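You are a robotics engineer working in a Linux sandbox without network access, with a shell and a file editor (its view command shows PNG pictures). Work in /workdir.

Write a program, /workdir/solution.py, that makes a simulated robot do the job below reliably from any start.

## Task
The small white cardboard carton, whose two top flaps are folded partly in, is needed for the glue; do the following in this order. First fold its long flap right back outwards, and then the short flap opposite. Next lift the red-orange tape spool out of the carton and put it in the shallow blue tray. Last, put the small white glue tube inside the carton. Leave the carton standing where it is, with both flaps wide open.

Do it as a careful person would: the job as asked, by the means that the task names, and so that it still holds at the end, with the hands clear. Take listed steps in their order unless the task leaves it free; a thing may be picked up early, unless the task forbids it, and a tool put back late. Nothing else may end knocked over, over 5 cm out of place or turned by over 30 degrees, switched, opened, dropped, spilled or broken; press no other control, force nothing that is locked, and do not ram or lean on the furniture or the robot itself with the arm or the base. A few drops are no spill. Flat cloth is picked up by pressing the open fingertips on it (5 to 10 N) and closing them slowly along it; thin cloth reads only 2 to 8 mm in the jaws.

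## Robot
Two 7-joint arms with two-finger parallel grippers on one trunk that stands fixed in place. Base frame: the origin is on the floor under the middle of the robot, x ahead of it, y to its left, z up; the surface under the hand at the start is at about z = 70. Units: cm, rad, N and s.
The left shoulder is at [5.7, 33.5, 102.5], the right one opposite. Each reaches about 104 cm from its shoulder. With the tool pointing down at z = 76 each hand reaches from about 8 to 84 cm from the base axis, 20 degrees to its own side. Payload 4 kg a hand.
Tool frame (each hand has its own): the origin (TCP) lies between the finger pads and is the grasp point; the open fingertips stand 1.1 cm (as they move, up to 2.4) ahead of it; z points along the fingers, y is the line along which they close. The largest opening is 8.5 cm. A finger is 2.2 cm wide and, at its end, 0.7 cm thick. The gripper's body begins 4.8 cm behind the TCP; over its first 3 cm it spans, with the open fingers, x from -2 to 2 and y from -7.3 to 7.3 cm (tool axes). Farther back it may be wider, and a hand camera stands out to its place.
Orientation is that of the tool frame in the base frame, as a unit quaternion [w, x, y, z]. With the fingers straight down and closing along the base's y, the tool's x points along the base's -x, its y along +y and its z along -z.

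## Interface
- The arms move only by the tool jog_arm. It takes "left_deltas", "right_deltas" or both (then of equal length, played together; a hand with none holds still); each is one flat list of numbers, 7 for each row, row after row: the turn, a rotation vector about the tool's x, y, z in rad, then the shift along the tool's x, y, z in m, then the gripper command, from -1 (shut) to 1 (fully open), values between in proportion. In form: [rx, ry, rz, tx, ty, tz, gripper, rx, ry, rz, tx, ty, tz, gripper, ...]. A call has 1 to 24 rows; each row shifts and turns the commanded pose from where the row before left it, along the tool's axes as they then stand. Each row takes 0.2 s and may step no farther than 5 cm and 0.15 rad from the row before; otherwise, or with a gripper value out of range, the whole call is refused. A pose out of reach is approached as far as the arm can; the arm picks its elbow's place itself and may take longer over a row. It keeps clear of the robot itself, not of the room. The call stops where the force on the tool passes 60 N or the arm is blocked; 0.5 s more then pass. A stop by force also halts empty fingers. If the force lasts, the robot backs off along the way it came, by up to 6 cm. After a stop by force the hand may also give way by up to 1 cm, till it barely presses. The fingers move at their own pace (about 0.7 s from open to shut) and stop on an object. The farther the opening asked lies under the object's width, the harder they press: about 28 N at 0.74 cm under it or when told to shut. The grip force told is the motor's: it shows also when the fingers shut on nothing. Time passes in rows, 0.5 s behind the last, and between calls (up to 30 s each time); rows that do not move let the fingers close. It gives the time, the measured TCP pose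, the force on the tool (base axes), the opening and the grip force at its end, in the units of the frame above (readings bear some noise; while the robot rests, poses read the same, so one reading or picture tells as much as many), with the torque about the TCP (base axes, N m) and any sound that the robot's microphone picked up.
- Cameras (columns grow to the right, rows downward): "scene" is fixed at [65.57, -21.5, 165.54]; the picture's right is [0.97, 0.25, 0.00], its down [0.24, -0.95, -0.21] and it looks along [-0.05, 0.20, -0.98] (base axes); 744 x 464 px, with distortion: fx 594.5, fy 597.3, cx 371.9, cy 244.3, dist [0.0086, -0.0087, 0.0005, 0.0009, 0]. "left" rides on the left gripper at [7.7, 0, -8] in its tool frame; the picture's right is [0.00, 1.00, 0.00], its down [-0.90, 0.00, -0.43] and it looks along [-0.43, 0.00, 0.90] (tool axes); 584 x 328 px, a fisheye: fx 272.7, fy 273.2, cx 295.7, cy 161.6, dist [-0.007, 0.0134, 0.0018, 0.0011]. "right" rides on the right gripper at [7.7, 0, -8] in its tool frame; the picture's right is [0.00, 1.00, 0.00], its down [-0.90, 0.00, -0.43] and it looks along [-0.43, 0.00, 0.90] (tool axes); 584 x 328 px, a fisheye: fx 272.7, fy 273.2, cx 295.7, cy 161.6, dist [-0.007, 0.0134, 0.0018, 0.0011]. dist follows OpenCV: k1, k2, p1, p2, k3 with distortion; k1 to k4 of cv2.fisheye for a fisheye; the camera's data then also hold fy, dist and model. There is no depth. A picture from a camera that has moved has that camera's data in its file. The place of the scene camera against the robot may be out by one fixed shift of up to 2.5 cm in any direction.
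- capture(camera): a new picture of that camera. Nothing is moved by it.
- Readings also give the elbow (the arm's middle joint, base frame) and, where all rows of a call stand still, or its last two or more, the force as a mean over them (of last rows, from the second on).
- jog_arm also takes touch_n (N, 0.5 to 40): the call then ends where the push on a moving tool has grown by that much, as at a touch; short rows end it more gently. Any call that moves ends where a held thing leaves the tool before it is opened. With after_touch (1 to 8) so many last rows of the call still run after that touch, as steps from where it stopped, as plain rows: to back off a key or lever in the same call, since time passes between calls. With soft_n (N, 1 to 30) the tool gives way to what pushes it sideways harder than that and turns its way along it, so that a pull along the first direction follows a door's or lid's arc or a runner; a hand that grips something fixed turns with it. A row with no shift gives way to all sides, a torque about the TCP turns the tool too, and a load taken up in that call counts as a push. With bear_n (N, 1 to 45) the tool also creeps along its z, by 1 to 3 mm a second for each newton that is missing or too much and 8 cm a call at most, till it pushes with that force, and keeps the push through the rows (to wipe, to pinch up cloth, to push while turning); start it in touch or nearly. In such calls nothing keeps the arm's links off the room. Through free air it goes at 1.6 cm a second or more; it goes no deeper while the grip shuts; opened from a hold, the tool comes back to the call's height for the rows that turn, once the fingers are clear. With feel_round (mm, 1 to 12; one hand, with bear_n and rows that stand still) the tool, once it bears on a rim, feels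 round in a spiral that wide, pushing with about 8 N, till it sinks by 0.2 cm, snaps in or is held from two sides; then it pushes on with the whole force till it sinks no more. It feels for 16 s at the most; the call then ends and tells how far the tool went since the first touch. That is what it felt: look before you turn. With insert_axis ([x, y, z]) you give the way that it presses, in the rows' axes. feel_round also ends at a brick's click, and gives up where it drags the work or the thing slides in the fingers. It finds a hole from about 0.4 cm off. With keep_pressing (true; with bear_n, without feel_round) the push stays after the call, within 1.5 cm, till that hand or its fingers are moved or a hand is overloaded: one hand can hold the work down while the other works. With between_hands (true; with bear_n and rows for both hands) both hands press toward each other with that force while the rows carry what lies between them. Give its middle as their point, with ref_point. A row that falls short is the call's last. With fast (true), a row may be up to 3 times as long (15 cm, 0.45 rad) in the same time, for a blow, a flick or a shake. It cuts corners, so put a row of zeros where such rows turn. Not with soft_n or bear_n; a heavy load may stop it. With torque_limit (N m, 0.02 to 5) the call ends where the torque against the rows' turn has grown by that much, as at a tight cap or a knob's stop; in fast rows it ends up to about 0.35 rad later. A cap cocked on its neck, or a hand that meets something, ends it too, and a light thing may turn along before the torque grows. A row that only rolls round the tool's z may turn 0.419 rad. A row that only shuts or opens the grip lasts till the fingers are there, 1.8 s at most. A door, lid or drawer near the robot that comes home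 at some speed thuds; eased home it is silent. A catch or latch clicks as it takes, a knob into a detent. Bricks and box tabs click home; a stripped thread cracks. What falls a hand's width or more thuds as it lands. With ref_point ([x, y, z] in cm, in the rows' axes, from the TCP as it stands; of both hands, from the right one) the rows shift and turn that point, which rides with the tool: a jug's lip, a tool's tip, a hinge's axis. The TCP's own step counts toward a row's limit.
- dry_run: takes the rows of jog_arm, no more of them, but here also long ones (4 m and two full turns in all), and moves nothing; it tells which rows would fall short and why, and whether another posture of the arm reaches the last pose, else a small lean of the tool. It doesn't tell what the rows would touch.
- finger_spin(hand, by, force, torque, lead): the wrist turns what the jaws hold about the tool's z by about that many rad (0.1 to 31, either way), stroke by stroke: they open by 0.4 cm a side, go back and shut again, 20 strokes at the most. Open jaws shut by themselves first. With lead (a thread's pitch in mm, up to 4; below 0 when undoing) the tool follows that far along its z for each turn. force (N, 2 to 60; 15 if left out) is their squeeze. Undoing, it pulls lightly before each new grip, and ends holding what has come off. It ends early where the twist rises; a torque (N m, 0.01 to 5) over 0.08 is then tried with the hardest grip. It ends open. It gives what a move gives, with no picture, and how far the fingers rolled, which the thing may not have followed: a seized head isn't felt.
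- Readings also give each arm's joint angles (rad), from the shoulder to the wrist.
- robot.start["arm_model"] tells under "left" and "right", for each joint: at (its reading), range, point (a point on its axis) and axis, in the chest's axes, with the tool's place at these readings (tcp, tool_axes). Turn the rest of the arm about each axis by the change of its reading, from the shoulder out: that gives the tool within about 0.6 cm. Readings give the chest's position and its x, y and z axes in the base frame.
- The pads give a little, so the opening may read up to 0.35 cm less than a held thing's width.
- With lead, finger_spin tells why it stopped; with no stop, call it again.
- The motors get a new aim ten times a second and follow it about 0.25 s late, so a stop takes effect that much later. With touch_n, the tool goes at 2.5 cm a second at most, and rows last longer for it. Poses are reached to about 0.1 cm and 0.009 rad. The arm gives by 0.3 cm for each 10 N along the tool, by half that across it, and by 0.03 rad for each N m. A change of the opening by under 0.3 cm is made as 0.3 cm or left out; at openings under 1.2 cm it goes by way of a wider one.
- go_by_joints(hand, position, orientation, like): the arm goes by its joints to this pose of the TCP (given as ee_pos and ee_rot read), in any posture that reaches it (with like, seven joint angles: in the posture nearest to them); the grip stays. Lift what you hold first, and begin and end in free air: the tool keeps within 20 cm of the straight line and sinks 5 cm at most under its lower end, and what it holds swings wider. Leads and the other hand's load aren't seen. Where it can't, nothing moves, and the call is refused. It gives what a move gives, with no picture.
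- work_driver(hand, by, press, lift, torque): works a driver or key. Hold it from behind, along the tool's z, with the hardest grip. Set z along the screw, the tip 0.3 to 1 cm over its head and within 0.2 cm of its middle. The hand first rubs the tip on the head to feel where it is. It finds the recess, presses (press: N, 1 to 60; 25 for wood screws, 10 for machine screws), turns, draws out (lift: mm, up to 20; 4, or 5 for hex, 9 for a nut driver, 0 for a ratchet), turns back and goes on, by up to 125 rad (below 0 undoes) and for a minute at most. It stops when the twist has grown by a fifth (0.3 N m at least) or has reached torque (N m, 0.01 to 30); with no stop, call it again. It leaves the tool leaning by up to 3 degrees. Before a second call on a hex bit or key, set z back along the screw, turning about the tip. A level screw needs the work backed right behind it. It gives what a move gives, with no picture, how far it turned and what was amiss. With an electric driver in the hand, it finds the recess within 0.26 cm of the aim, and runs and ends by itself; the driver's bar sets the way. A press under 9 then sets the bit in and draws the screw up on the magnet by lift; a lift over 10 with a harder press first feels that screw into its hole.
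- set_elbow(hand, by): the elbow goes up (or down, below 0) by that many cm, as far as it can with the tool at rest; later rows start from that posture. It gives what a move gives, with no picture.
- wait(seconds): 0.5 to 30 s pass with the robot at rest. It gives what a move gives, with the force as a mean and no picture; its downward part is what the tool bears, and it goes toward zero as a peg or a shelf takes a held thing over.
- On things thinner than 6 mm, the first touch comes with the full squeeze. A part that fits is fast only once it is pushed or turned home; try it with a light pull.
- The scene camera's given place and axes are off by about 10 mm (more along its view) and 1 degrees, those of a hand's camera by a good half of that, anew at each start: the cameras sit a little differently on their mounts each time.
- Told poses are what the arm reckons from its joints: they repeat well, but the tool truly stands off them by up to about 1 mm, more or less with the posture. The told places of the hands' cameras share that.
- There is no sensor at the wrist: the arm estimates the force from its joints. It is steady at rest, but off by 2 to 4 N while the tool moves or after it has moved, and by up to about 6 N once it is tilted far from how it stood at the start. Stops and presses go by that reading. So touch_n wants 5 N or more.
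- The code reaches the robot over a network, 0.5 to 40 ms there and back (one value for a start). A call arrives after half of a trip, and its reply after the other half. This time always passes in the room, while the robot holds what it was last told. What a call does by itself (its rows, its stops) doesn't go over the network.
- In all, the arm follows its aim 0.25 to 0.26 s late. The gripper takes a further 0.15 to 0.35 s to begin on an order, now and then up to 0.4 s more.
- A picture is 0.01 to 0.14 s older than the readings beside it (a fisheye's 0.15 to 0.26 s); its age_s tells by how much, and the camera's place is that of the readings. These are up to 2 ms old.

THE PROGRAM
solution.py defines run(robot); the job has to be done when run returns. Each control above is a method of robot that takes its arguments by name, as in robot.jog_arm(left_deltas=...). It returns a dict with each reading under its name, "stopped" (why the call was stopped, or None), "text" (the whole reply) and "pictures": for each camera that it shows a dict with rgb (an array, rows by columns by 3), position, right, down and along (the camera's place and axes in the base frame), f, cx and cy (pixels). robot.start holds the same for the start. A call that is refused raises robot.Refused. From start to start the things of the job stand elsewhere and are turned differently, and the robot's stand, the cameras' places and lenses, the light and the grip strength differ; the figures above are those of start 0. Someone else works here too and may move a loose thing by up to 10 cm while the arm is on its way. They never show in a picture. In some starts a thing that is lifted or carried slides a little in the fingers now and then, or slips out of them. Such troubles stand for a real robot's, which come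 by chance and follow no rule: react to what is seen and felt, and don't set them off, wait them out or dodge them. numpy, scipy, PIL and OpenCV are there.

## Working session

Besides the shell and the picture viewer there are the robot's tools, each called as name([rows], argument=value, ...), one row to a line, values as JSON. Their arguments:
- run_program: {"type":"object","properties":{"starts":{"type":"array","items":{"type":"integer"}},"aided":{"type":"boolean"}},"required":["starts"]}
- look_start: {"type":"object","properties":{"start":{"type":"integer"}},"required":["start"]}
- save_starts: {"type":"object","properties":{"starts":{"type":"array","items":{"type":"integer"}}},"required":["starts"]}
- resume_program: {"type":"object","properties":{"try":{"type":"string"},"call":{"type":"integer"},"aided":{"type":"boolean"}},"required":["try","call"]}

Start 0 reads:
clock: 0.0
left_ee_pos: [56.48, 27.25, 95.33]
left_ee_rot: [0.0, 0.0, 1.0, 0.0]
left_wrist_force: [0.0, 0.0, 0.0]
left_ft_torque: [0.0, 0.0, 0.0]
left_grip_width: 8.51
left_grip_force: 0.1
left_joint angles: [-0.485, 0.876, -1.248, 1.398, 0.826, 1.44, 2.398]
left_elbow: [33.79, 48.7, 129.92]
right_ee_pos: [51.14, -18.48, 98.89]
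right_ee_rot: [0.001, 0.0, 1.0, 0.001]
right_wrist_force: [0.0, 0.0, 0.0]
right_ft_torque: [0.0, 0.0, 0.0]
right_grip_width: 8.51
right_grip_force: 0.0
right_joint angles: [-0.171, 0.559, -0.789, 1.463, 0.403, 1.285, 2.487]
right_elbow: [27.51, -37.49, 138.38]
chest position: [0.01, -0.01, 102.49]
chest axes: [[1.0, -0.0002, 0.0], [0.0002, 1.0, 0.0], [0.0, 0.0, 1.0]]
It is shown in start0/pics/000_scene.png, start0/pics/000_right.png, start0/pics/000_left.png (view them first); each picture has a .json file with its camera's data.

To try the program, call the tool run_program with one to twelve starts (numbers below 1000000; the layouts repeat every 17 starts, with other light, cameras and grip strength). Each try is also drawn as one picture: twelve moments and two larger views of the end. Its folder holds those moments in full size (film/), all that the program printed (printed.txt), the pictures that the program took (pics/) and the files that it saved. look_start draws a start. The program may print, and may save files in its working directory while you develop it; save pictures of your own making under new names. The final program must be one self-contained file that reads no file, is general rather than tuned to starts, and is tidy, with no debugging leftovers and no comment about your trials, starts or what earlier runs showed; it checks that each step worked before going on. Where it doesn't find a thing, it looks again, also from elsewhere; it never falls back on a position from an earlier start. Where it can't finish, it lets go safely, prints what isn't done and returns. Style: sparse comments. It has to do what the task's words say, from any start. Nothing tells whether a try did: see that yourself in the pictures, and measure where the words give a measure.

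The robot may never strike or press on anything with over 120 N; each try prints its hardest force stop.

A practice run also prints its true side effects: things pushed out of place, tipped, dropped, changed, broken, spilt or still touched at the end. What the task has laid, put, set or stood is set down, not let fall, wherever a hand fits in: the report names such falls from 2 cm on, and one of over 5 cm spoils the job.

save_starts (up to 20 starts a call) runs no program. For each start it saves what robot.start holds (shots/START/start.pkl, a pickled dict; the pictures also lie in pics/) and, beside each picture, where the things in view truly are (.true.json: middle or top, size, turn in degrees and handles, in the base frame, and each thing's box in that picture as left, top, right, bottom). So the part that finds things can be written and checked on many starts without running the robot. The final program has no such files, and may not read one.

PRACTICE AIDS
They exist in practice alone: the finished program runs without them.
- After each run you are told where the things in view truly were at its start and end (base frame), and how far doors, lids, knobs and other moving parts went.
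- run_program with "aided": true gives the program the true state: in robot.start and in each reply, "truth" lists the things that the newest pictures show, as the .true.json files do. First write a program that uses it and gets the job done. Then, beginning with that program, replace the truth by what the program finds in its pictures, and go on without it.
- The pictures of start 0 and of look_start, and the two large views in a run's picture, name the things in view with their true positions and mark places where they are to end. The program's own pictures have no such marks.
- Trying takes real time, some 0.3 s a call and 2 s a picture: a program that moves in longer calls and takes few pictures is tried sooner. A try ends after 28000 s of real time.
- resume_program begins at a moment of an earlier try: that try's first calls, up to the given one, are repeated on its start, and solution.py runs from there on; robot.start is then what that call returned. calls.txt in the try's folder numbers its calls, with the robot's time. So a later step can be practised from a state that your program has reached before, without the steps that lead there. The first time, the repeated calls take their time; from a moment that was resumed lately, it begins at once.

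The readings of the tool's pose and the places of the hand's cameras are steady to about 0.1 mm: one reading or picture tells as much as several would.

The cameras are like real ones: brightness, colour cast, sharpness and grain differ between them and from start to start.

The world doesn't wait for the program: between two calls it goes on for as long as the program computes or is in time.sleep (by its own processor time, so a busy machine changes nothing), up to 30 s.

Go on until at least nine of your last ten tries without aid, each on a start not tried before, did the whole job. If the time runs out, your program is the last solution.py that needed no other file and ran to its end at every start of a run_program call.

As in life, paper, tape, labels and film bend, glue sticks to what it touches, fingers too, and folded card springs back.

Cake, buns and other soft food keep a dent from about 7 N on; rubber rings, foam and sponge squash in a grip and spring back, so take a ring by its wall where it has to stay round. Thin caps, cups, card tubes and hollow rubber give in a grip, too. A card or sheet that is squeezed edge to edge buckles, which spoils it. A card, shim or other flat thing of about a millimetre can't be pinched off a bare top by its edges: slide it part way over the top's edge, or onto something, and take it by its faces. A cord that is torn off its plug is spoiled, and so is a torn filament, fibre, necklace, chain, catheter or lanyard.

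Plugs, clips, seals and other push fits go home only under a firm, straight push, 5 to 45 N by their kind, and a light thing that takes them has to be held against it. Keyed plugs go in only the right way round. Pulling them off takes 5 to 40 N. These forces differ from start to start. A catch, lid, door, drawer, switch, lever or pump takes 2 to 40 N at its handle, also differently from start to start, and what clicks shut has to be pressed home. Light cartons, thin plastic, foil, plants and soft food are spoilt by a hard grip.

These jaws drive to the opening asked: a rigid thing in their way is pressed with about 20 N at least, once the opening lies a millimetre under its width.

```bash
cd /workdir; ls -laR . | head -50; cat start0/pics/*.json; nproc; free -g; python3 -V
```

```text
.:
total 16
drwxr-xr-x  4 agent agent 4096 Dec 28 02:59 .
drwxr-xr-x 22 root  root  4096 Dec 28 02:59 ..
drwxr-xr-x  2 agent agent 4096 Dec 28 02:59 pics
drwxr-xr-x  3 agent agent 4096 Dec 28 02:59 start0

./pics:
total 8
drwxr-xr-x 2 agent agent 4096 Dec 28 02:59 .
drwxr-xr-x 4 agent agent 4096 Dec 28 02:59 ..

./start0:
total 12
drwxr-xr-x 3 agent agent 4096 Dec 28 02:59 .
drwxr-xr-x 4 agent agent 4096 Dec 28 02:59 ..
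drwxr-xr-x 2 agent agent 4096 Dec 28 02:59 pics

./start0/pics:
total 1052
drwxr-xr-x 2 agent agent   4096 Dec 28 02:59 .
drwxr-xr-x 3 agent agent   4096 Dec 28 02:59 ..
-rw-r--r-- 1 agent agent    266 Jan  1  1970 000_left.json
-rw-r--r-- 1 agent agent 271961 Jan  1  1970 000_left.png
-rw-r--r-- 1 agent agent    268 Jan  1  1970 000_right.json
-rw-r--r-- 1 agent agent 241936 Jan  1  1970 000_right.png
-rw-r--r-- 1 agent agent    273 Jan  1  1970 000_scene.json
-rw-r--r-- 1 agent agent 534516 Jan  1  1970 000_scene.png
{"position": [48.84, 27.23, 103.19], "right": [0.0011, 1.0, 0.0006], "down": [0.903, -0.0013, 0.4298], "along": [0.4298, 0.0001, -0.903], "f": 272.7, "cx": 295.7, "cy": 161.6, "fy": 273.2, "dist": [-0.007, 0.0134, 0.0018, 0.0011], "model": "fisheye", "age_s": 0.188}{"position": [43.46, -18.38, 106.95], "right": [0.0014, 1.0, 0.002], "down": [0.9023, -0.0021, 0.4312], "along": [0.4312, 0.0012, -0.9023], "f": 272.7, "cx": 295.7, "cy": 161.6, "fy": 273.2, "dist": [-0.007, 0.0134, 0.0018, 0.0011], "model": "fisheye", "age_s": 0.248}{"position": [65.57, -21.5, 165.54], "right": [0.9688, 0.2477, 0.0], "down": [0.2423, -0.9478, -0.2073], "along": [-0.0514, 0.2009, -0.9783], "f": 594.5, "cx": 371.9, "cy": 244.3, "fy": 597.3, "dist": [0.0086, -0.0087, 0.0005, 0.0009, 0], "model": "radial", "age_s": 0.046}2
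               total        used        free      shared  buff/cache   available
Mem:               3           0           3           0           0           3
Swap:              0           0           0
Python 3.13.15
```

View /workdir/start0/pics/000_scene.png

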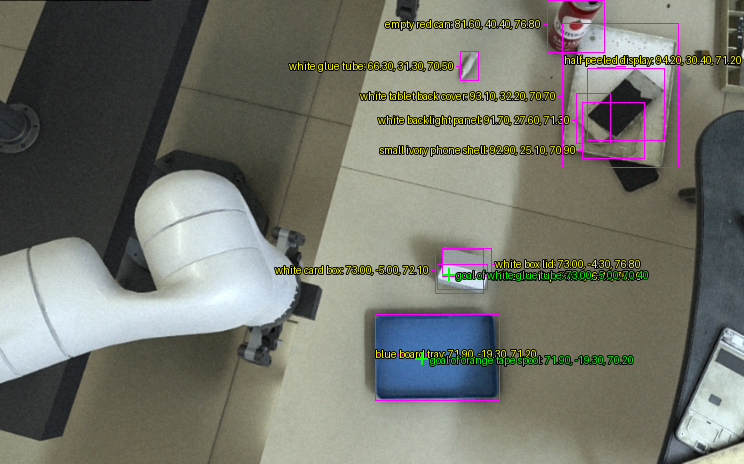

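View /workdir/start0/pics/000_right.png

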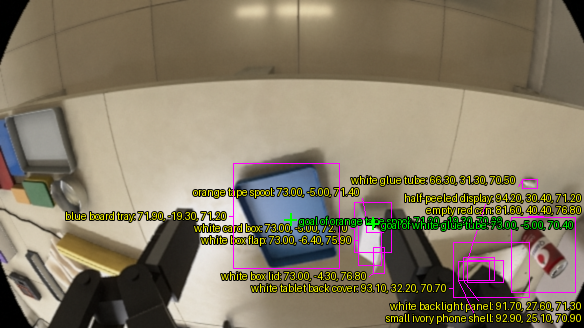

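View /workdir/start0/pics/000_left.png

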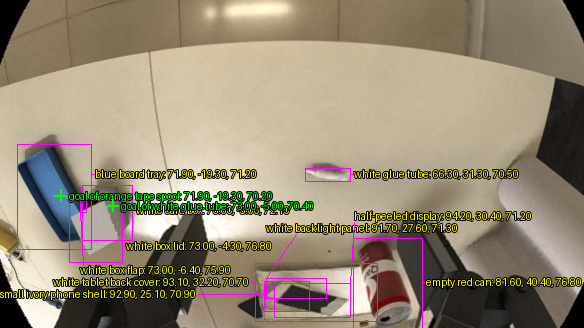

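save_starts(starts=[0,1,2,3,4,5,6,7,8,9,10,11,12,13,14,15,16])

```text
shots/0: start.pkl, pics/000_scene.true.json, pics/000_right.true.json, pics/000_left.true.json
shots/1: start.pkl, pics/000_scene.true.json, pics/000_right.true.json, pics/000_left.true.json
shots/2: start.pkl, pics/000_scene.true.json, pics/000_right.true.json, pics/000_left.true.json
shots/3: start.pkl, pics/000_scene.true.json, pics/000_right.true.json, pics/000_left.true.json
shots/4: start.pkl, pics/000_scene.true.json, pics/000_right.true.json, pics/000_left.true.json
shots/5: start.pkl, pics/000_scene.true.json, pics/000_right.true.json, pics/000_left.true.json
shots/6: start.pkl, pics/000_scene.true.json, pics/000_right.true.json, pics/000_left.true.json
shots/7: start.pkl, pics/000_scene.true.json, pics/000_right.true.json, pics/000_left.true.json
shots/8: start.pkl, pics/000_scene.true.json, pics/000_right.true.json, pics/000_left.true.json
shots/9: start.pkl, pics/000_scene.true.json, pics/000_right.true.json, pics/000_left.true.json
shots/10: start.pkl, pics/000_scene.true.json, pics/000_right.true.json, pics/000_left.true.json
shots/11: start.pkl, pics/000_scene.true.json, pics/000_right.true.json, pics/000_left.true.json
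shots/12: start.pkl, pics/000_scene.true.json, pics/000_right.true.json, pics/000_left.true.json
shots/13: start.pkl, pics/000_scene.true.json, pics/000_right.true.json, pics/000_left.true.json
shots/14: start.pkl, pics/000_scene.true.json, pics/000_right.true.json, pics/000_left.true.json
shots/15: start.pkl, pics/000_scene.true.json, pics/000_right.true.json, pics/000_left.true.json
shots/16: start.pkl, pics/000_scene.true.json, pics/000_right.true.json, pics/000_left.true.json
```

```bash
cd /workdir; ls -R shots | head -40; ls pics | head; cat shots/0/*.true.json shots/0/pics/*.true.json
```

```text
shots:
0
1
10
11
12
13
14
15
16
2
3
4
5
6
7
8
9

shots/0:
pics
start.pkl

shots/0/pics:
000_left.json
000_left.png
000_left.true.json
000_right.json
000_right.png
000_right.true.json
000_scene.json
000_scene.png
000_scene.true.json

shots/1:
pics
start.pkl

shots/1/pics:
000_left.json
{"time_s": 0.0, "things": [{"name": "white box lid", "centre": [73.0, -4.3, 76.8], "moves": "turns", "axis": [1.0, 0.0, 0.0], "pivot": [73.0, -2.5, 74.2], "now": 125.0, "shut_open": [175.0, 0.0], "box": [69, 198, 122, 262]}, {"name": "white box flap", "centre": [73.0, -6.4, 75.9], "moves": "turns", "axis": [1.0, 0.0, 0.0], "pivot": [73.0, -7.5, 74.2], "now": -125.0, "shut_open": [-170.0, 0.0], "box": [80, 199, 86, 212]}, {"name": "orange tape spool", "centre": [73.0, -5.0, 71.4], "size": [4.5, 4.3, 2.6], "yaw": -90.0, "tilt": 0, "foot_top_z": [70.1, 72.7]}, {"name": "board tray", "top": [71.9, -19.3, 70.2], "size": [17.6, 11.6], "yaw": 15.0}, {"name": "white glue tube", "centre": [66.3, 31.3, 70.5], "size": [6.2, 1.4, 1.2], "yaw": -103.0, "tilt": 5, "foot_top_z": [69.6, 71.4], "box": [305, 168, 350, 181]}, {"name": "white card box", "centre": [73.0, -5.0, 72.1], "size": [7.5, 5.0, 4.2], "yaw":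 0.0, "tilt": 0, "foot_top_z": [70.0, 74.2], "box": [82, 185, 132, 240]}, {"name": "empty red can", "centre": [81.6, 40.4, 76.8], "size": [5.4, 5.4, 13.6], "yaw": -132.0, "tilt": 0, "foot_top_z": [70.0, 83.6], "box": [353, 238, 422, 330]}, {"name": "blue board tray", "centre": [71.9, -19.3, 71.2], "size": [19.0, 13.0, 2.4], "yaw": 15.0, "tilt": 0, "foot_top_z": [70.0, 72.4], "box": [17, 144, 91, 249]}, {"name": "white backlight panel", "centre": [91.7, 27.6, 71.3], "size": [10.4, 6.0, 0.1], "yaw": -128.0, "tilt": 6, "foot_top_z": [70.6, 72.0], "box": [266, 278, 326, 298]}, {"name": "small ivory phone shell", "centre": [92.9, 25.1, 70.9], "size": [8.1, 9.1, 0.5], "yaw": -95.0, "tilt": 2, "foot_top_z": [70.5, 71.3], "box": [264, 281, 309, 311]}, {"name": "white tablet back cover", "centre": [93.1, 32.2, 70.7], "size": [24.2, 16.9, 0.7], "yaw": -89.0, "tilt": 2, "foot_top_z": [70.0, 71.4], "box": [255, 263, 377, 321]}, {"name": "half-peeled display", "centre": [94.2, 30.4, 71.2], "size": [13.4, 6.3, 0.2], "yaw": -122.0, "tilt": 6, "foot_top_z": [70.3, 72.0], "box": [274, 283, 350, 317]}]}{"time_s": 0.0, "things": [{"name": "white box lid", "centre": [73.0, -4.3, 76.8], "moves": "turns", "axis": [1.0, 0.0, 0.0], "pivot": [73.0, -2.5, 74.2], "now": 125.0, "shut_open": [175.0, 0.0], "box": [373, 247, 384, 273]}, {"name": "white box flap", "centre": [73.0, -6.4, 75.9], "moves": "turns", "axis": [1.0, 0.0, 0.0], "pivot": [73.0, -7.5, 74.2], "now": -125.0, "shut_open": [-170.0, 0.0], "box": [358, 218, 381, 265]}, {"name": "orange tape spool", "centre": [73.0, -5.0, 71.4], "size": [4.5, 4.3, 2.6], "yaw": -90.0, "tilt": 0, "foot_top_z": [70.1, 72.7], "box": [366, 218, 383, 232]}, {"name": "board tray", "top": [71.9, -19.3, 70.2], "size": [17.6, 11.6], "yaw": 15.0}, {"name": "white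 glue tube", "centre": [66.3, 31.3, 70.5], "size": [6.2, 1.4, 1.2], "yaw": -103.0, "tilt": 5, "foot_top_z": [69.6, 71.4], "box": [522, 179, 537, 188]}, {"name": "white card box", "centre": [73.0, -5.0, 72.1], "size": [7.5, 5.0, 4.2], "yaw": 0.0, "tilt": 0, "foot_top_z": [70.0, 74.2], "box": [354, 202, 391, 252]}, {"name": "empty red can", "centre": [81.6, 40.4, 76.8], "size": [5.4, 5.4, 13.6], "yaw": -132.0, "tilt": 0, "foot_top_z": [70.0, 83.6], "box": [511, 217, 575, 292]}, {"name": "blue board tray", "centre": [71.9, -19.3, 71.2], "size": [19.0, 13.0, 2.4], "yaw": 15.0, "tilt": 0, "foot_top_z": [70.0, 72.4], "box": [233, 163, 339, 268]}, {"name": "white backlight panel", "centre": [91.7, 27.6, 71.3], "size": [10.4, 6.0, 0.1], "yaw": -128.0, "tilt": 6, "foot_top_z": [70.6, 72.0], "box": [463, 257, 494, 280]}, {"name": "small ivory phone shell", "centre": [92.9, 25.1, 70.9], "size": [8.1, 9.1, 0.5], "yaw": -95.0, "tilt": 2, "foot_top_z": [70.5, 71.3], "box": [458, 261, 489, 280]}, {"name": "white tablet back cover", "centre": [93.1, 32.2, 70.7], "size": [24.2, 16.9, 0.7], "yaw": -89.0, "tilt": 2, "foot_top_z": [70.0, 71.4], "box": [453, 242, 529, 297]}, {"name": "half-peeled display", "centre": [94.2, 30.4, 71.2], "size": [13.4, 6.3, 0.2], "yaw": -122.0, "tilt": 6, "foot_top_z": [70.3, 72.0], "box": [467, 260, 503, 282]}]}{"time_s": 0.0, "things": [{"name": "white box lid", "centre": [73.0, -4.3, 76.8], "moves": "turns", "axis": [1.0, 0.0, 0.0], "pivot": [73.0, -2.5, 74.2], "now": 125.0, "shut_open": [175.0, 0.0], "box": [442, 248, 491, 276]}, {"name": "white box flap", "centre": [73.0, -6.4, 75.9], "moves": "turns", "axis": [1.0, 0.0, 0.0], "pivot": [73.0, -7.5, 74.2], "now": -125.0, "shut_open": [-170.0, 0.0], "box": [437, 264, 487, 289]}, {"name": "orange tape spool",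 "centre": [73.0, -5.0, 71.4], "size": [4.5, 4.3, 2.6], "yaw": -90.0, "tilt": 0, "foot_top_z": [70.1, 72.7]}, {"name": "board tray", "top": [71.9, -19.3, 70.2], "size": [17.6, 11.6], "yaw": 15.0}, {"name": "white glue tube", "centre": [66.3, 31.3, 70.5], "size": [6.2, 1.4, 1.2], "yaw": -103.0, "tilt": 5, "foot_top_z": [69.6, 71.4], "box": [460, 51, 478, 80]}, {"name": "white card box", "centre": [73.0, -5.0, 72.1], "size": [7.5, 5.0, 4.2], "yaw": 0.0, "tilt": 0, "foot_top_z": [70.0, 74.2], "box": [435, 249, 483, 293]}, {"name": "empty red can", "centre": [81.6, 40.4, 76.8], "size": [5.4, 5.4, 13.6], "yaw": -132.0, "tilt": 0, "foot_top_z": [70.0, 83.6], "box": [547, 0, 604, 52]}, {"name": "blue board tray", "centre": [71.9, -19.3, 71.2], "size": [19.0, 13.0, 2.4], "yaw": 15.0, "tilt": 0, "foot_top_z": [70.0, 72.4], "box": [375, 314, 499, 400]}, {"name": "white backlight panel", "centre": [91.7, 27.6, 71.3], "size": [10.4, 6.0, 0.1], "yaw": -128.0, "tilt": 6, "foot_top_z": [70.6, 72.0], "box": [576, 93, 610, 143]}, {"name": "small ivory phone shell", "centre": [92.9, 25.1, 70.9], "size": [8.1, 9.1, 0.5], "yaw": -95.0, "tilt": 2, "foot_top_z": [70.5, 71.3], "box": [582, 102, 644, 158]}, {"name": "white tablet back cover", "centre": [93.1, 32.2, 70.7], "size": [24.2, 16.9, 0.7], "yaw": -89.0, "tilt": 2, "foot_top_z": [70.0, 71.4], "box": [562, 23, 678, 167]}, {"name": "half-peeled display", "centre": [94.2, 30.4, 71.2], "size": [13.4, 6.3, 0.2], "yaw": -122.0, "tilt": 6, "foot_top_z": [70.3, 72.0], "box": [587, 68, 664, 140]}]}cat: 'shots/0/*.true.json': No such file or directory
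```

```bash
cd /workdir; cat > summ.py <<'E'
import json,pickle,sys,numpy as np
for s in range(17):
    th={}
    for c in ['scene','left','right']:
        for t in json.load(open(f'shots/{s}/pics/000_{c}.true.json'))['things']:
            th.setdefault(t['name'],t)
    st=pickle.load(open(f'shots/{s}/start.pkl','rb'))
    print('==',s, st['left_ee_pos'],st['right_ee_pos'],st['chest position'], st['pictures']['scene']['position'])
    for n,t in th.items():
        t=dict(t);t.pop('name');t.pop('box',None)
        print('  ',n,json.dumps(t))
E
python3 summ.py | grep -v -E "backlight|phone shell|half-peeled|board tray \{\"top"; python3 -c "
import pickle
st=pickle.load(open('shots/0/start.pkl','rb'))
for k,v in st.items():
    if k!='pictures': print(k,repr(v))
for k,v in st['pictures'].items(): print(k,{a:b for a,b in v.items() if a!='rgb'})
"
```

```text
== 0 [56.48, 27.25, 95.33] [51.14, -18.48, 98.89] [0.01, -0.01, 102.49] [ 65.57 -21.5  165.54]
   white box lid {"centre": [73.0, -4.3, 76.8], "moves": "turns", "axis": [1.0, 0.0, 0.0], "pivot": [73.0, -2.5, 74.2], "now": 125.0, "shut_open": [175.0, 0.0]}
   white box flap {"centre": [73.0, -6.4, 75.9], "moves": "turns", "axis": [1.0, 0.0, 0.0], "pivot": [73.0, -7.5, 74.2], "now": -125.0, "shut_open": [-170.0, 0.0]}
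   orange tape spool {"centre": [73.0, -5.0, 71.4], "size": [4.5, 4.3, 2.6], "yaw": -90.0, "tilt": 0, "foot_top_z": [70.1, 72.7]}
   white glue tube {"centre": [66.3, 31.3, 70.5], "size": [6.2, 1.4, 1.2], "yaw": -103.0, "tilt": 5, "foot_top_z": [69.6, 71.4]}
   white card box {"centre": [73.0, -5.0, 72.1], "size": [7.5, 5.0, 4.2], "yaw": 0.0, "tilt": 0, "foot_top_z": [70.0, 74.2]}
   empty red can {"centre": [81.6, 40.4, 76.8], "size": [5.4, 5.4, 13.6], "yaw": -132.0, "tilt": 0, "foot_top_z": [70.0, 83.6]}
   blue board tray {"centre": [71.9, -19.3, 71.2], "size": [19.0, 13.0, 2.4], "yaw": 15.0, "tilt": 0, "foot_top_z": [70.0, 72.4]}
   white tablet back cover {"centre": [93.1, 32.2, 70.7], "size": [24.2, 16.9, 0.7], "yaw": -89.0, "tilt": 2, "foot_top_z": [70.0, 71.4]}
== 1 [54.53, 30.93, 95.8] [52.36, -14.41, 99.62] [-0.02, 0.01, 102.48] [ 57.08 -25.83 170.96]
   white box lid {"centre": [78.0, 5.7, 76.8], "moves": "turns", "axis": [1.0, 0.0, 0.0], "pivot": [78.0, 7.5, 74.2], "now": 125.0, "shut_open": [175.0, 0.0]}
   white box flap {"centre": [78.0, 3.6, 75.9], "moves": "turns", "axis": [1.0, 0.0, 0.0], "pivot": [78.0, 2.5, 74.2], "now": -125.0, "shut_open": [-170.0, 0.0]}
   orange tape spool {"centre": [78.0, 5.0, 71.4], "size": [4.5, 4.3, 2.6], "yaw": -90.0, "tilt": 0, "foot_top_z": [70.1, 72.7]}
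   white glue tube {"centre": [68.4, 20.6, 70.5], "size": [6.2, 1.4, 1.2], "yaw": 166.0, "tilt": 5, "foot_top_z": [69.6, 71.4]}
   white card box {"centre": [78.0, 5.0, 72.1], "size": [7.5, 5.0, 4.2], "yaw": 0.0, "tilt": 0, "foot_top_z": [70.0, 74.2]}
   blue board tray {"centre": [62.6, -37.2, 71.2], "size": [19.0, 13.0, 2.4], "yaw": -67.0, "tilt": 0, "foot_top_z": [70.0, 72.4]}
   empty red can {"centre": [86.6, 50.4, 76.8], "size": [5.4, 5.4, 13.6], "yaw": -132.0, "tilt": 0, "foot_top_z": [70.0, 83.6]}
== 2 [51.3, 17.9, 95.92] [50.05, -21.19, 102.22] [0.0, -0.01, 102.49] [131.49 -31.14 133.96]
   white box lid {"centre": [73.0, -4.3, 76.8], "moves": "turns", "axis": [1.0, 0.0, 0.0], "pivot": [73.0, -2.5, 74.2], "now": 125.0, "shut_open": [175.0, 0.0]}
   white box flap {"centre": [73.0, -6.4, 75.9], "moves": "turns", "axis": [1.0, 0.0, 0.0], "pivot": [73.0, -7.5, 74.2], "now": -125.0, "shut_open": [-170.0, 0.0]}
   orange tape spool {"centre": [73.0, -5.0, 71.4], "size": [4.5, 4.3, 2.6], "yaw": -90.0, "tilt": 0, "foot_top_z": [70.1, 72.7]}
   white glue tube {"centre": [57.3, 21.2, 70.5], "size": [6.2, 1.4, 1.2], "yaw": -19.0, "tilt": 5, "foot_top_z": [69.6, 71.4]}
   white card box {"centre": [73.0, -5.0, 72.1], "size": [7.5, 5.0, 4.2], "yaw": 0.0, "tilt": 0, "foot_top_z": [70.0, 74.2]}
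   blue board tray {"centre": [73.2, -33.8, 71.2], "size": [19.0, 13.0, 2.4], "yaw": 113.0, "tilt": 0, "foot_top_z": [70.0, 72.4]}
   empty red can {"centre": [81.6, 40.4, 76.8], "size": [5.4, 5.4, 13.6], "yaw": -132.0, "tilt": 0, "foot_top_z": [70.0, 83.6]}
== 3 [49.63, 22.19, 103.04] [49.33, -22.78, 98.16] [-0.01, 0.02, 102.49] [ 60.69   6.81 166.93]
   white box lid {"centre": [73.0, 0.7, 76.8], "moves": "turns", "axis": [1.0, 0.0, 0.0], "pivot": [73.0, 2.5, 74.2], "now": 125.0, "shut_open": [175.0, 0.0]}
   white box flap {"centre": [73.0, -1.4, 75.9], "moves": "turns", "axis": [1.0, 0.0, 0.0], "pivot": [73.0, -2.5, 74.2], "now": -125.0, "shut_open": [-170.0, 0.0]}
   orange tape spool {"centre": [73.0, 0.0, 71.4], "size": [4.5, 4.3, 2.6], "yaw": -90.0, "tilt": 0, "foot_top_z": [70.1, 72.7]}
   white glue tube {"centre": [73.1, 27.2, 70.5], "size": [6.2, 1.4, 1.2], "yaw": 59.0, "tilt": 5, "foot_top_z": [69.6, 71.4]}
   white card box {"centre": [73.0, 0.0, 72.1], "size": [7.5, 5.0, 4.2], "yaw": 0.0, "tilt": 0, "foot_top_z": [70.0, 74.2]}
   blue board tray {"centre": [70.4, -19.2, 71.2], "size": [19.0, 13.0, 2.4], "yaw": -171.0, "tilt": 0, "foot_top_z": [70.0, 72.4]}
== 4 [48.76, 23.99, 99.97] [52.12, -15.12, 102.75] [-0.01, 0.0, 102.47] [122.59  33.33 134.02]
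   white box lid {"centre": [73.0, 0.7, 76.8], "moves": "turns", "axis": [1.0, 0.0, 0.0], "pivot": [73.0, 2.5, 74.2], "now": 125.0, "shut_open": [175.0, 0.0]}
   white box flap {"centre": [73.0, -1.4, 75.9], "moves": "turns", "axis": [1.0, 0.0, 0.0], "pivot": [73.0, -2.5, 74.2], "now": -125.0, "shut_open": [-170.0, 0.0]}
   orange tape spool {"centre": [73.0, 0.0, 71.4], "size": [4.5, 4.3, 2.6], "yaw": -90.0, "tilt": 0, "foot_top_z": [70.1, 72.7]}
   white glue tube {"centre": [57.9, 40.6, 70.5], "size": [6.2, 1.4, 1.2], "yaw": 124.0, "tilt": 5, "foot_top_z": [69.6, 71.4]}
   white card box {"centre": [73.0, 0.0, 72.1], "size": [7.5, 5.0, 4.2], "yaw": 0.0, "tilt": 0, "foot_top_z": [70.0, 74.2]}
   blue board tray {"centre": [58.5, -13.9, 71.2], "size": [19.0, 13.0, 2.4], "yaw": 175.0, "tilt": 0, "foot_top_z": [70.0, 72.4]}
== 5 [55.87, 28.54, 96.01] [50.85, -19.38, 101.7] [-0.01, 0.0, 102.49] [130.8  -23.75 137.31]
   white box lid {"centre": [73.0, 5.7, 76.8], "moves": "turns", "axis": [1.0, 0.0, 0.0], "pivot": [73.0, 7.5, 74.2], "now": 125.0, "shut_open": [175.0, 0.0]}
   white box flap {"centre": [73.0, 3.6, 75.9], "moves": "turns", "axis": [1.0, 0.0, 0.0], "pivot": [73.0, 2.5, 74.2], "now": -125.0, "shut_open": [-170.0, 0.0]}
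   orange tape spool {"centre": [73.0, 5.0, 71.4], "size": [4.5, 4.3, 2.6], "yaw": -90.0, "tilt": 0, "foot_top_z": [70.1, 72.7]}
   white glue tube {"centre": [60.6, 45.9, 70.5], "size": [6.2, 1.4, 1.2], "yaw": -52.0, "tilt": 5, "foot_top_z": [69.6, 71.4]}
   white card box {"centre": [73.0, 5.0, 72.1], "size": [7.5, 5.0, 4.2], "yaw": 0.0, "tilt": 0, "foot_top_z": [70.0, 74.2]}
   blue board tray {"centre": [74.2, -18.8, 71.2], "size": [19.0, 13.0, 2.4], "yaw": 60.0, "tilt": 0, "foot_top_z": [70.0, 72.4]}
   empty red can {"centre": [81.6, 50.4, 76.8], "size": [5.4, 5.4, 13.6], "yaw": -132.0, "tilt": 0, "foot_top_z": [70.0, 83.6]}
== 6 [50.96, 18.87, 97.56] [53.1, -33.34, 99.28] [0.01, -0.01, 102.49] [ 75.14 -18.5  167.64]
   white box lid {"centre": [73.0, -4.3, 76.8], "moves": "turns", "axis": [1.0, 0.0, 0.0], "pivot": [73.0, -2.5, 74.2], "now": 125.0, "shut_open": [175.0, 0.0]}
   white box flap {"centre": [73.0, -6.4, 75.9], "moves": "turns", "axis": [1.0, 0.0, 0.0], "pivot": [73.0, -7.5, 74.2], "now": -125.0, "shut_open": [-170.0, 0.0]}
   orange tape spool {"centre": [73.0, -5.0, 71.4], "size": [4.5, 4.3, 2.6], "yaw": -90.0, "tilt": 0, "foot_top_z": [70.1, 72.7]}
   white glue tube {"centre": [59.0, 12.3, 70.5], "size": [6.2, 1.4, 1.2], "yaw": 14.0, "tilt": 5, "foot_top_z": [69.6, 71.4]}
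   white card box {"centre": [73.0, -5.0, 72.1], "size": [7.5, 5.0, 4.2], "yaw": 0.0, "tilt": 0, "foot_top_z": [70.0, 74.2]}
   blue board tray {"centre": [62.8, -38.5, 71.2], "size": [19.0, 13.0, 2.4], "yaw": 17.0, "tilt": 0, "foot_top_z": [70.0, 72.4]}
   empty red can {"centre": [81.6, 40.4, 76.8], "size": [5.4, 5.4, 13.6], "yaw": -132.0, "tilt": 0, "foot_top_z": [70.0, 83.6]}
== 7 [54.42, 31.14, 96.52] [51.02, -18.8, 96.19] [0.0, 0.0, 102.48] [ 40.01  10.17 159.69]
   white box lid {"centre": [73.0, 5.7, 76.8], "moves": "turns", "axis": [1.0, 0.0, 0.0], "pivot": [73.0, 7.5, 74.2], "now": 125.0, "shut_open": [175.0, 0.0]}
   white box flap {"centre": [73.0, 3.6, 75.9], "moves": "turns", "axis": [1.0, 0.0, 0.0], "pivot": [73.0, 2.5, 74.2], "now": -125.0, "shut_open": [-170.0, 0.0]}
   orange tape spool {"centre": [73.0, 5.0, 71.4], "size": [4.5, 4.3, 2.6], "yaw": -90.0, "tilt": 0, "foot_top_z": [70.1, 72.7]}
   white glue tube {"centre": [66.1, 6.1, 70.5], "size": [6.2, 1.4, 1.2], "yaw": 74.0, "tilt": 5, "foot_top_z": [69.6, 71.4]}
   white card box {"centre": [73.0, 5.0, 72.1], "size": [7.5, 5.0, 4.2], "yaw": 0.0, "tilt": 0, "foot_top_z": [70.0, 74.2]}
   blue board tray {"centre": [65.6, -12.0, 71.2], "size": [19.0, 13.0, 2.4], "yaw": 95.0, "tilt": 0, "foot_top_z": [70.0, 72.4]}
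   empty red can {"centre": [81.6, 50.4, 76.8], "size": [5.4, 5.4, 13.6], "yaw": -132.0, "tilt": 0, "foot_top_z": [70.0, 83.6]}
== 8 [51.43, 17.54, 102.81] [57.4, -25.24, 96.36] [0.0, 0.01, 102.48] [174.5  -63.11 183.38]
   white box lid {"centre": [68.0, 0.7, 76.8], "moves": "turns", "axis": [1.0, 0.0, 0.0], "pivot": [68.0, 2.5, 74.2], "now": 125.0, "shut_open": [175.0, 0.0]}
   white box flap {"centre": [68.0, -1.4, 75.9], "moves": "turns", "axis": [1.0, 0.0, 0.0], "pivot": [68.0, -2.5, 74.2], "now": -125.0, "shut_open": [-170.0, 0.0]}
   orange tape spool {"centre": [68.0, 0.0, 71.4], "size": [4.5, 4.3, 2.6], "yaw": -90.0, "tilt": 0, "foot_top_z": [70.1, 72.7]}
   white glue tube {"centre": [52.0, 22.7, 70.5], "size": [6.2, 1.4, 1.2], "yaw": -29.0, "tilt": 5, "foot_top_z": [69.6, 71.4]}
   white card box {"centre": [68.0, 0.0, 72.1], "size": [7.5, 5.0, 4.2], "yaw": 0.0, "tilt": 0, "foot_top_z": [70.0, 74.2]}
   blue board tray {"centre": [69.2, -30.8, 71.2], "size": [19.0, 13.0, 2.4], "yaw": 153.0, "tilt": 0, "foot_top_z": [70.0, 72.4]}
   narrow charger lead tip {"centre": [79.3, -44.3, 70.3], "size": [2.4, 1.0, 0.6], "yaw": 179.0, "tilt": 0, "foot_top_z": [70.0, 70.5]}
   wide charger lead tip {"centre": [85.9, -41.8, 70.3], "size": [2.4, 1.0, 0.6], "yaw": 135.0, "tilt": 0, "foot_top_z": [70.0, 70.5]}
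   steel alcohol dish {"centre": [63.2, -60.2, 71.6], "size": [8.8, 8.6, 3.2], "yaw": -90.0, "tilt": 0, "foot_top_z": [70.0, 73.2]}
   gold phone back cover {"centre": [100.9, -21.8, 96.1], "size": [16.0, 9.9, 0.7], "yaw": -147.0, "tilt": 2, "foot_top_z": [95.4, 96.8]}
   stripped phone frame {"centre": [99.0, -11.2, 95.3], "size": [15.0, 7.2, 0.6], "yaw": -106.0, "tilt": 0, "foot_top_z": [95.0, 95.5]}
   dark phone frame {"centre": [102.1, -24.2, 95.5], "size": [14.3, 6.8, 0.6], "yaw": -152.0, "tilt": 2, "foot_top_z": [95.0, 96.1]}
   foil tape strip {"centre": [98.5, -7.1, 95.2], "size": [1.8, 2.4, 0.0], "yaw": -106.0, "tilt": 0, "foot_top_z": [95.2, 95.2]}
== 9 [49.83, 21.61, 102.56] [47.92, -25.61, 100.49] [0.01, -0.0, 102.49] [ 62.46  -7.55 169.4 ]
   white box lid {"centre": [68.0, -4.3, 76.8], "moves": "turns", "axis": [1.0, 0.0, 0.0], "pivot": [68.0, -2.5, 74.2], "now": 125.0, "shut_open": [175.0, 0.0]}
   white box flap {"centre": [68.0, -6.4, 75.9], "moves": "turns", "axis": [1.0, 0.0, 0.0], "pivot": [68.0, -7.5, 74.2], "now": -125.0, "shut_open": [-170.0, 0.0]}
   orange tape spool {"centre": [68.0, -5.0, 71.4], "size": [4.5, 4.3, 2.6], "yaw": -90.0, "tilt": 0, "foot_top_z": [70.1, 72.7]}
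   white glue tube {"centre": [49.8, 25.6, 70.5], "size": [6.2, 1.4, 1.2], "yaw": -15.0, "tilt": 5, "foot_top_z": [69.6, 71.4]}
   white card box {"centre": [68.0, -5.0, 72.1], "size": [7.5, 5.0, 4.2], "yaw": 0.0, "tilt": 0, "foot_top_z": [70.0, 74.2]}
   blue board tray {"centre": [52.5, -31.1, 71.2], "size": [19.0, 13.0, 2.4], "yaw": 122.0, "tilt": 0, "foot_top_z": [70.0, 72.4]}
   empty red can {"centre": [76.6, 40.4, 76.8], "size": [5.4, 5.4, 13.6], "yaw": -132.0, "tilt": 0, "foot_top_z": [70.0, 83.6]}
== 10 [50.63, 19.6, 103.29] [56.7, -31.8, 96.57] [-0.0, 0.02, 102.48] [ 80.35   4.29 164.46]
   white box lid {"centre": [73.0, 0.7, 76.8], "moves": "turns", "axis": [1.0, 0.0, 0.0], "pivot": [73.0, 2.5, 74.2], "now": 125.0, "shut_open": [175.0, 0.0]}
   white box flap {"centre": [73.0, -1.4, 75.9], "moves": "turns", "axis": [1.0, 0.0, 0.0], "pivot": [73.0, -2.5, 74.2], "now": -125.0, "shut_open": [-170.0, 0.0]}
   orange tape spool {"centre": [73.0, 0.0, 71.4], "size": [4.5, 4.3, 2.6], "yaw": -90.0, "tilt": 0, "foot_top_z": [70.1, 72.7]}
   white glue tube {"centre": [62.6, 6.4, 70.5], "size": [6.2, 1.4, 1.2], "yaw": -134.0, "tilt": 5, "foot_top_z": [69.6, 71.4]}
   white card box {"centre": [73.0, 0.0, 72.1], "size": [7.5, 5.0, 4.2], "yaw": 0.0, "tilt": 0, "foot_top_z": [70.0, 74.2]}
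   blue board tray {"centre": [65.7, -31.3, 71.2], "size": [19.0, 13.0, 2.4], "yaw": 131.0, "tilt": 0, "foot_top_z": [70.0, 72.4]}
   steel alcohol dish {"centre": [68.2, -60.2, 71.6], "size": [8.8, 8.6, 3.2], "yaw": -90.0, "tilt": 0, "foot_top_z": [70.0, 73.2]}
   narrow charger lead tip {"centre": [84.3, -44.3, 70.3], "size": [2.4, 1.0, 0.6], "yaw": 179.0, "tilt": 0, "foot_top_z": [70.0, 70.5]}
   grey scrap tray {"centre": [56.3, -65.2, 71.2], "size": [19.0, 13.0, 2.4], "yaw": -90.0, "tilt": 0, "foot_top_z": [70.0, 72.4]}
   wide charger lead tip {"centre": [90.9, -41.8, 70.3], "size": [2.4, 1.0, 0.6], "yaw": 135.0, "tilt": 0, "foot_top_z": [70.0, 70.5]}
== 11 [48.72, 24.04, 99.1] [48.65, -24.15, 99.49] [-0.01, 0.01, 102.48] [113.04  -6.22 142.36]
   white box lid {"centre": [68.0, 0.7, 76.8], "moves": "turns", "axis": [1.0, 0.0, 0.0], "pivot": [68.0, 2.5, 74.2], "now": 125.0, "shut_open": [175.0, 0.0]}
   white box flap {"centre": [68.0, -1.4, 75.9], "moves": "turns", "axis": [1.0, 0.0, 0.0], "pivot": [68.0, -2.5, 74.2], "now": -125.0, "shut_open": [-170.0, 0.0]}
   orange tape spool {"centre": [68.0, 0.0, 71.4], "size": [4.5, 4.3, 2.6], "yaw": -90.0, "tilt": 0, "foot_top_z": [70.1, 72.7]}
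   white glue tube {"centre": [67.2, 23.7, 70.5], "size": [6.2, 1.4, 1.2], "yaw": -59.0, "tilt": 5, "foot_top_z": [69.6, 71.4]}
   white card box {"centre": [68.0, 0.0, 72.1], "size": [7.5, 5.0, 4.2], "yaw": 0.0, "tilt": 0, "foot_top_z": [70.0, 74.2]}
   blue board tray {"centre": [61.9, -19.1, 71.2], "size": [19.0, 13.0, 2.4], "yaw": -63.0, "tilt": 0, "foot_top_z": [70.0, 72.4]}
   empty red can {"centre": [76.6, 45.4, 76.8], "size": [5.4, 5.4, 13.6], "yaw": -132.0, "tilt": 0, "foot_top_z": [70.0, 83.6]}
== 12 [52.6, 13.57, 97.83] [53.72, -32.39, 100.55] [-0.01, 0.02, 102.49] [121.27 -11.99 145.29]
   white box lid {"centre": [73.0, -4.3, 76.8], "moves": "turns", "axis": [1.0, 0.0, 0.0], "pivot": [73.0, -2.5, 74.2], "now": 125.0, "shut_open": [175.0, 0.0]}
   white box flap {"centre": [73.0, -6.4, 75.9], "moves": "turns", "axis": [1.0, 0.0, 0.0], "pivot": [73.0, -7.5, 74.2], "now": -125.0, "shut_open": [-170.0, 0.0]}
   orange tape spool {"centre": [73.0, -5.0, 71.4], "size": [4.5, 4.3, 2.6], "yaw": -90.0, "tilt": 0, "foot_top_z": [70.1, 72.7]}
   white glue tube {"centre": [67.4, 7.0, 70.5], "size": [6.2, 1.4, 1.2], "yaw": 15.0, "tilt": 5, "foot_top_z": [69.6, 71.4]}
   white card box {"centre": [73.0, -5.0, 72.1], "size": [7.5, 5.0, 4.2], "yaw": 0.0, "tilt": 0, "foot_top_z": [70.0, 74.2]}
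   blue board tray {"centre": [61.7, -48.3, 71.2], "size": [19.0, 13.0, 2.4], "yaw": -71.0, "tilt": 0, "foot_top_z": [70.0, 72.4]}
   empty red can {"centre": [81.6, 40.4, 76.8], "size": [5.4, 5.4, 13.6], "yaw": -132.0, "tilt": 0, "foot_top_z": [70.0, 83.6]}
== 13 [49.89, 21.45, 102.93] [49.58, -22.38, 104.55] [0.02, -0.01, 102.5] [132.86 -21.75 176.48]
   white box lid {"centre": [78.0, 5.7, 76.8], "moves": "turns", "axis": [1.0, 0.0, 0.0], "pivot": [78.0, 7.5, 74.2], "now": 125.0, "shut_open": [175.0, 0.0]}
   white box flap {"centre": [78.0, 3.6, 75.9], "moves": "turns", "axis": [1.0, 0.0, 0.0], "pivot": [78.0, 2.5, 74.2], "now": -125.0, "shut_open": [-170.0, 0.0]}
   orange tape spool {"centre": [78.0, 5.0, 71.4], "size": [4.5, 4.3, 2.6], "yaw": -90.0, "tilt": 0, "foot_top_z": [70.1, 72.7]}
   white glue tube {"centre": [69.5, 22.2, 70.5], "size": [6.2, 1.4, 1.2], "yaw": -62.0, "tilt": 5, "foot_top_z": [69.6, 71.4]}
   white card box {"centre": [78.0, 5.0, 72.1], "size": [7.5, 5.0, 4.2], "yaw": 0.0, "tilt": 0, "foot_top_z": [70.0, 74.2]}
   blue board tray {"centre": [77.5, -15.7, 71.2], "size": [19.0, 13.0, 2.4], "yaw": 97.0, "tilt": 0, "foot_top_z": [70.0, 72.4]}
== 14 [50.71, 19.37, 99.05] [51.58, -28.48, 97.63] [0.01, 0.03, 102.47] [153.05 -18.37 165.88]
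   white box lid {"centre": [73.0, -4.3, 76.8], "moves": "turns", "axis": [1.0, 0.0, 0.0], "pivot": [73.0, -2.5, 74.2], "now": 125.0, "shut_open": [175.0, 0.0]}
   white box flap {"centre": [73.0, -6.4, 75.9], "moves": "turns", "axis": [1.0, 0.0, 0.0], "pivot": [73.0, -7.5, 74.2], "now": -125.0, "shut_open": [-170.0, 0.0]}
   orange tape spool {"centre": [73.0, -5.0, 71.4], "size": [4.5, 4.3, 2.6], "yaw": -90.0, "tilt": 0, "foot_top_z": [70.1, 72.7]}
   white glue tube {"centre": [57.9, 20.5, 70.5], "size": [6.2, 1.4, 1.2], "yaw": -38.0, "tilt": 5, "foot_top_z": [69.6, 71.4]}
   white card box {"centre": [73.0, -5.0, 72.1], "size": [7.5, 5.0, 4.2], "yaw": 0.0, "tilt": 0, "foot_top_z": [70.0, 74.2]}
   blue board tray {"centre": [59.9, -42.7, 71.2], "size": [19.0, 13.0, 2.4], "yaw": -48.0, "tilt": 0, "foot_top_z": [70.0, 72.4]}
   empty red can {"centre": [81.6, 40.4, 76.8], "size": [5.4, 5.4, 13.6], "yaw": -132.0, "tilt": 0, "foot_top_z": [70.0, 83.6]}
== 15 [57.92, 24.07, 96.12] [53.3, -33.15, 96.15] [-0.01, -0.02, 102.47] [ 32.59  -0.21 162.  ]
   white box lid {"centre": [73.0, -4.3, 76.8], "moves": "turns", "axis": [1.0, 0.0, 0.0], "pivot": [73.0, -2.5, 74.2], "now": 125.0, "shut_open": [175.0, 0.0]}
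   white box flap {"centre": [73.0, -6.4, 75.9], "moves": "turns", "axis": [1.0, 0.0, 0.0], "pivot": [73.0, -7.5, 74.2], "now": -125.0, "shut_open": [-170.0, 0.0]}
   orange tape spool {"centre": [73.0, -5.0, 71.4], "size": [4.5, 4.3, 2.6], "yaw": -90.0, "tilt": 0, "foot_top_z": [70.1, 72.7]}
   white glue tube {"centre": [58.8, 15.5, 70.5], "size": [6.2, 1.4, 1.2], "yaw": 176.0, "tilt": 5, "foot_top_z": [69.6, 71.4]}
   white card box {"centre": [73.0, -5.0, 72.1], "size": [7.5, 5.0, 4.2], "yaw": 0.0, "tilt": 0, "foot_top_z": [70.0, 74.2]}
   blue board tray {"centre": [59.7, -35.9, 71.2], "size": [19.0, 13.0, 2.4], "yaw": -176.0, "tilt": 0, "foot_top_z": [70.0, 72.4]}
   empty red can {"centre": [81.6, 40.4, 76.8], "size": [5.4, 5.4, 13.6], "yaw": -132.0, "tilt": 0, "foot_top_z": [70.0, 83.6]}
   steel alcohol dish {"centre": [68.2, -65.2, 71.6], "size": [8.8, 8.6, 3.2], "yaw": -90.0, "tilt": 0, "foot_top_z": [70.0, 73.2]}
   narrow charger lead tip {"centre": [84.3, -49.3, 70.3], "size": [2.4, 1.0, 0.6], "yaw": 179.0, "tilt": 0, "foot_top_z": [70.0, 70.5]}
   white tablet back cover {"centre": [93.1, 32.2, 70.7], "size": [24.2, 16.9, 0.7], "yaw": -89.0, "tilt": 2, "foot_top_z": [70.0, 71.4]}
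== 16 [51.91, 16.04, 98.0] [48.62, -24.42, 101.47] [-0.01, 0.0, 102.49] [ 72.6  -14.01 175.96]
   white box lid {"centre": [68.0, -4.3, 76.8], "moves": "turns", "axis": [1.0, 0.0, 0.0], "pivot": [68.0, -2.5, 74.2], "now": 125.0, "shut_open": [175.0, 0.0]}
   white box flap {"centre": [68.0, -6.4, 75.9], "moves": "turns", "axis": [1.0, 0.0, 0.0], "pivot": [68.0, -7.5, 74.2], "now": -125.0, "shut_open": [-170.0, 0.0]}
   orange tape spool {"centre": [68.0, -5.0, 71.4], "size": [4.5, 4.3, 2.6], "yaw": -90.0, "tilt": 0, "foot_top_z": [70.1, 72.7]}
   white glue tube {"centre": [54.8, 36.7, 70.5], "size": [6.2, 1.4, 1.2], "yaw": 91.0, "tilt": 5, "foot_top_z": [69.6, 71.4]}
   white card box {"centre": [68.0, -5.0, 72.1], "size": [7.5, 5.0, 4.2], "yaw": 0.0, "tilt": 0, "foot_top_z": [70.0, 74.2]}
   blue board tray {"centre": [52.7, -38.1, 71.2], "size": [19.0, 13.0, 2.4], "yaw": -142.0, "tilt": 0, "foot_top_z": [70.0, 72.4]}
   empty red can {"centre": [76.6, 40.4, 76.8], "size": [5.4, 5.4, 13.6], "yaw": -132.0, "tilt": 0, "foot_top_z": [70.0, 83.6]}
stopped None
text 'clock: 0.0\nleft_ee_pos: [56.48, 27.25, 95.33]\nleft_ee_rot: [0.0, 0.0, 1.0, 0.0]\nleft_wrist_force: [0.0, 0.0, 0.0]\nleft_ft_torque: [0.0, 0.0, 0.0]\nleft_grip_width: 8.51\nleft_grip_force: 0.1\nleft_joint angles: [-0.485, 0.876, -1.248, 1.398, 0.826, 1.44, 2.398]\nleft_elbow: [33.79, 48.7, 129.92]\nright_ee_pos: [51.14, -18.48, 98.89]\nright_ee_rot: [0.001, 0.0, 1.0, 0.001]\nright_wrist_force: [0.0, 0.0, 0.0]\nright_ft_torque: [0.0, 0.0, 0.0]\nright_grip_width: 8.51\nright_grip_force: 0.0\nright_joint angles: [-0.171, 0.559, -0.789, 1.463, 0.403, 1.285, 2.487]\nright_elbow: [27.51, -37.49, 138.38]\nchest position: [0.01, -0.01, 102.49]\nchest axes: [[1.0, -0.0002, 0.0], [0.0002, 1.0, 0.0], [0.0, 0.0, 1.0]]'
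clock 0.0
left_ee_pos [56.48, 27.25, 95.33]
left_ee_rot [0.0, 0.0, 1.0, 0.0]
left_wrist_force [0.0, 0.0, 0.0]
left_ft_torque [0.0, 0.0, 0.0]
left_grip_width 8.51
left_grip_force 0.1
left_joint angles [-0.485, 0.876, -1.248, 1.398, 0.826, 1.44, 2.398]
left_elbow [33.79, 48.7, 129.92]
right_ee_pos [51.14, -18.48, 98.89]
right_ee_rot [0.001, 0.0, 1.0, 0.001]
right_wrist_force [0.0, 0.0, 0.0]
right_ft_torque [0.0, 0.0, 0.0]
right_grip_width 8.51
right_grip_force 0.0
right_joint angles [-0.171, 0.559, -0.789, 1.463, 0.403, 1.285, 2.487]
right_elbow [27.51, -37.49, 138.38]
chest position [0.01, -0.01, 102.49]
chest axes [[1.0, -0.0002, 0.0], [0.0002, 1.0, 0.0], [0.0, 0.0, 1.0]]
arm_model {'left': {'at': [-0.48468, 0.87616, -1.24756, 1.39714, 0.82537, 1.44042, 2.39791], 'range': [[-3.05433, 3.05433], [-2.19911, 2.19911], [-3.05433, 3.05433], [0.03491, 2.53073], [-3.05433, 3.05433], [-2.04204, 2.04204], [-3.05433, 3.05433]], 'point': [[6.0, 33.0, -12.84], [5.75, 33.48, 0.0], [19.75, 41.57, 13.47], [33.81, 48.74, 27.4], [48.77, 34.39, 25.16], [56.49, 27.27, 23.78], [56.48, 27.25, 7.03]], 'axis': [[0.0, 0.0, -1.0], [-0.4659, 0.8848, 0.0], [0.6798, 0.358, 0.6401], [0.389, 0.5639, -0.7285], [0.7298, -0.6712, -0.1298], [0.677, 0.736, 0.0], [0.0002, -0.0002, -1.0]], 'slides': [False, False, False, False, False, False, False], 'tcp': [56.49, 27.25, -7.17], 'tool_axes': [[-1.0, 0.0, -0.0002], [0.0, 1.0, -0.0002], [0.0002, -0.0002, -1.0]]}, 'right': {'at': [-0.17122, 0.55851, -0.78924, 1.46276, 0.40247, 1.28491, 2.48657], 'range': [[-3.05433, 3.05433], [-2.19911, 2.19911], [-3.05433, 3.05433], [0.03491, 2.53073], [-3.05433, 3.05433], [-2.04204, 2.04204], [-3.05433, 3.05433]], 'point': [[6.0, -33.0, -12.84], [5.91, -33.53, 0.0], [16.79, -36.06, 17.84], [27.47, -37.45, 35.92], [43.04, -24.76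, 30.33], [51.1, -18.55, 27.37], [51.12, -18.51, 10.62]], 'axis': [[0.0, 0.0, 1.0], [0.1704, 0.9854, 0.0], [-0.5222, 0.0903, -0.8481], [-0.4731, 0.7967, 0.3761], [-0.7617, -0.5844, 0.2797], [-0.6087, 0.7934, 0.0002], [-0.0019, -0.0016, 1.0]], 'slides': [False, False, False, False, False, False, False], 'tcp': [51.15, -18.49, -3.58], 'tool_axes': [[-1.0, 0.0006, -0.0019], [0.0006, 1.0, 0.0016], [0.0019, 0.0016, -1.0]]}}
scene {'position': array([ 65.57, -21.5 , 165.54]), 'right': array([0.9688, 0.2477, 0.    ]), 'down': array([ 0.2423, -0.9478, -0.2073]), 'along': array([-0.0514,  0.2009, -0.9783]), 'f': 594.5, 'cx': 371.9, 'cy': 244.3, 'fy': 597.3, 'dist': array([ 0.0086, -0.0087,  0.0005,  0.0009,  0.    ]), 'model': 'radial', 'age_s': 0.046}
right {'position': array([ 43.46, -18.38, 106.95]), 'right': array([0.0014, 1.    , 0.002 ]), 'down': array([ 0.9023, -0.0021,  0.4312]), 'along': array([ 0.4312,  0.0012, -0.9023]), 'f': 272.7, 'cx': 295.7, 'cy': 161.6, 'fy': 273.2, 'dist': array([-0.007 ,  0.0134,  0.0018,  0.0011]), 'model': 'fisheye', 'age_s': 0.248}
left {'position': array([ 48.84,  27.23, 103.19]), 'right': array([1.1e-03, 1.0e+00, 6.0e-04]), 'down': array([ 0.903 , -0.0013,  0.4298]), 'along': array([ 4.298e-01,  1.000e-04, -9.030e-01]), 'f': 272.7, 'cx': 295.7, 'cy': 161.6, 'fy': 273.2, 'dist': array([-0.007 ,  0.0134,  0.0018,  0.0011]), 'model': 'fisheye', 'age_s': 0.188}
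```

```bash
cd /workdir; mkdir -p v; python3 -c "
from PIL import Image
import numpy as np
for g,ss in enumerate([range(0,6),range(6,12),range(12,17)]):
    W=Image.new('RGB',(744*2,464*3))
    for i,s in enumerate(ss):
        W.paste(Image.open(f'shots/{s}/pics/000_scene.png'),(744*(i%2),464*(i//2)))
    W.save(f'v/m{g}.png')
"
```

```text
(no output)
```

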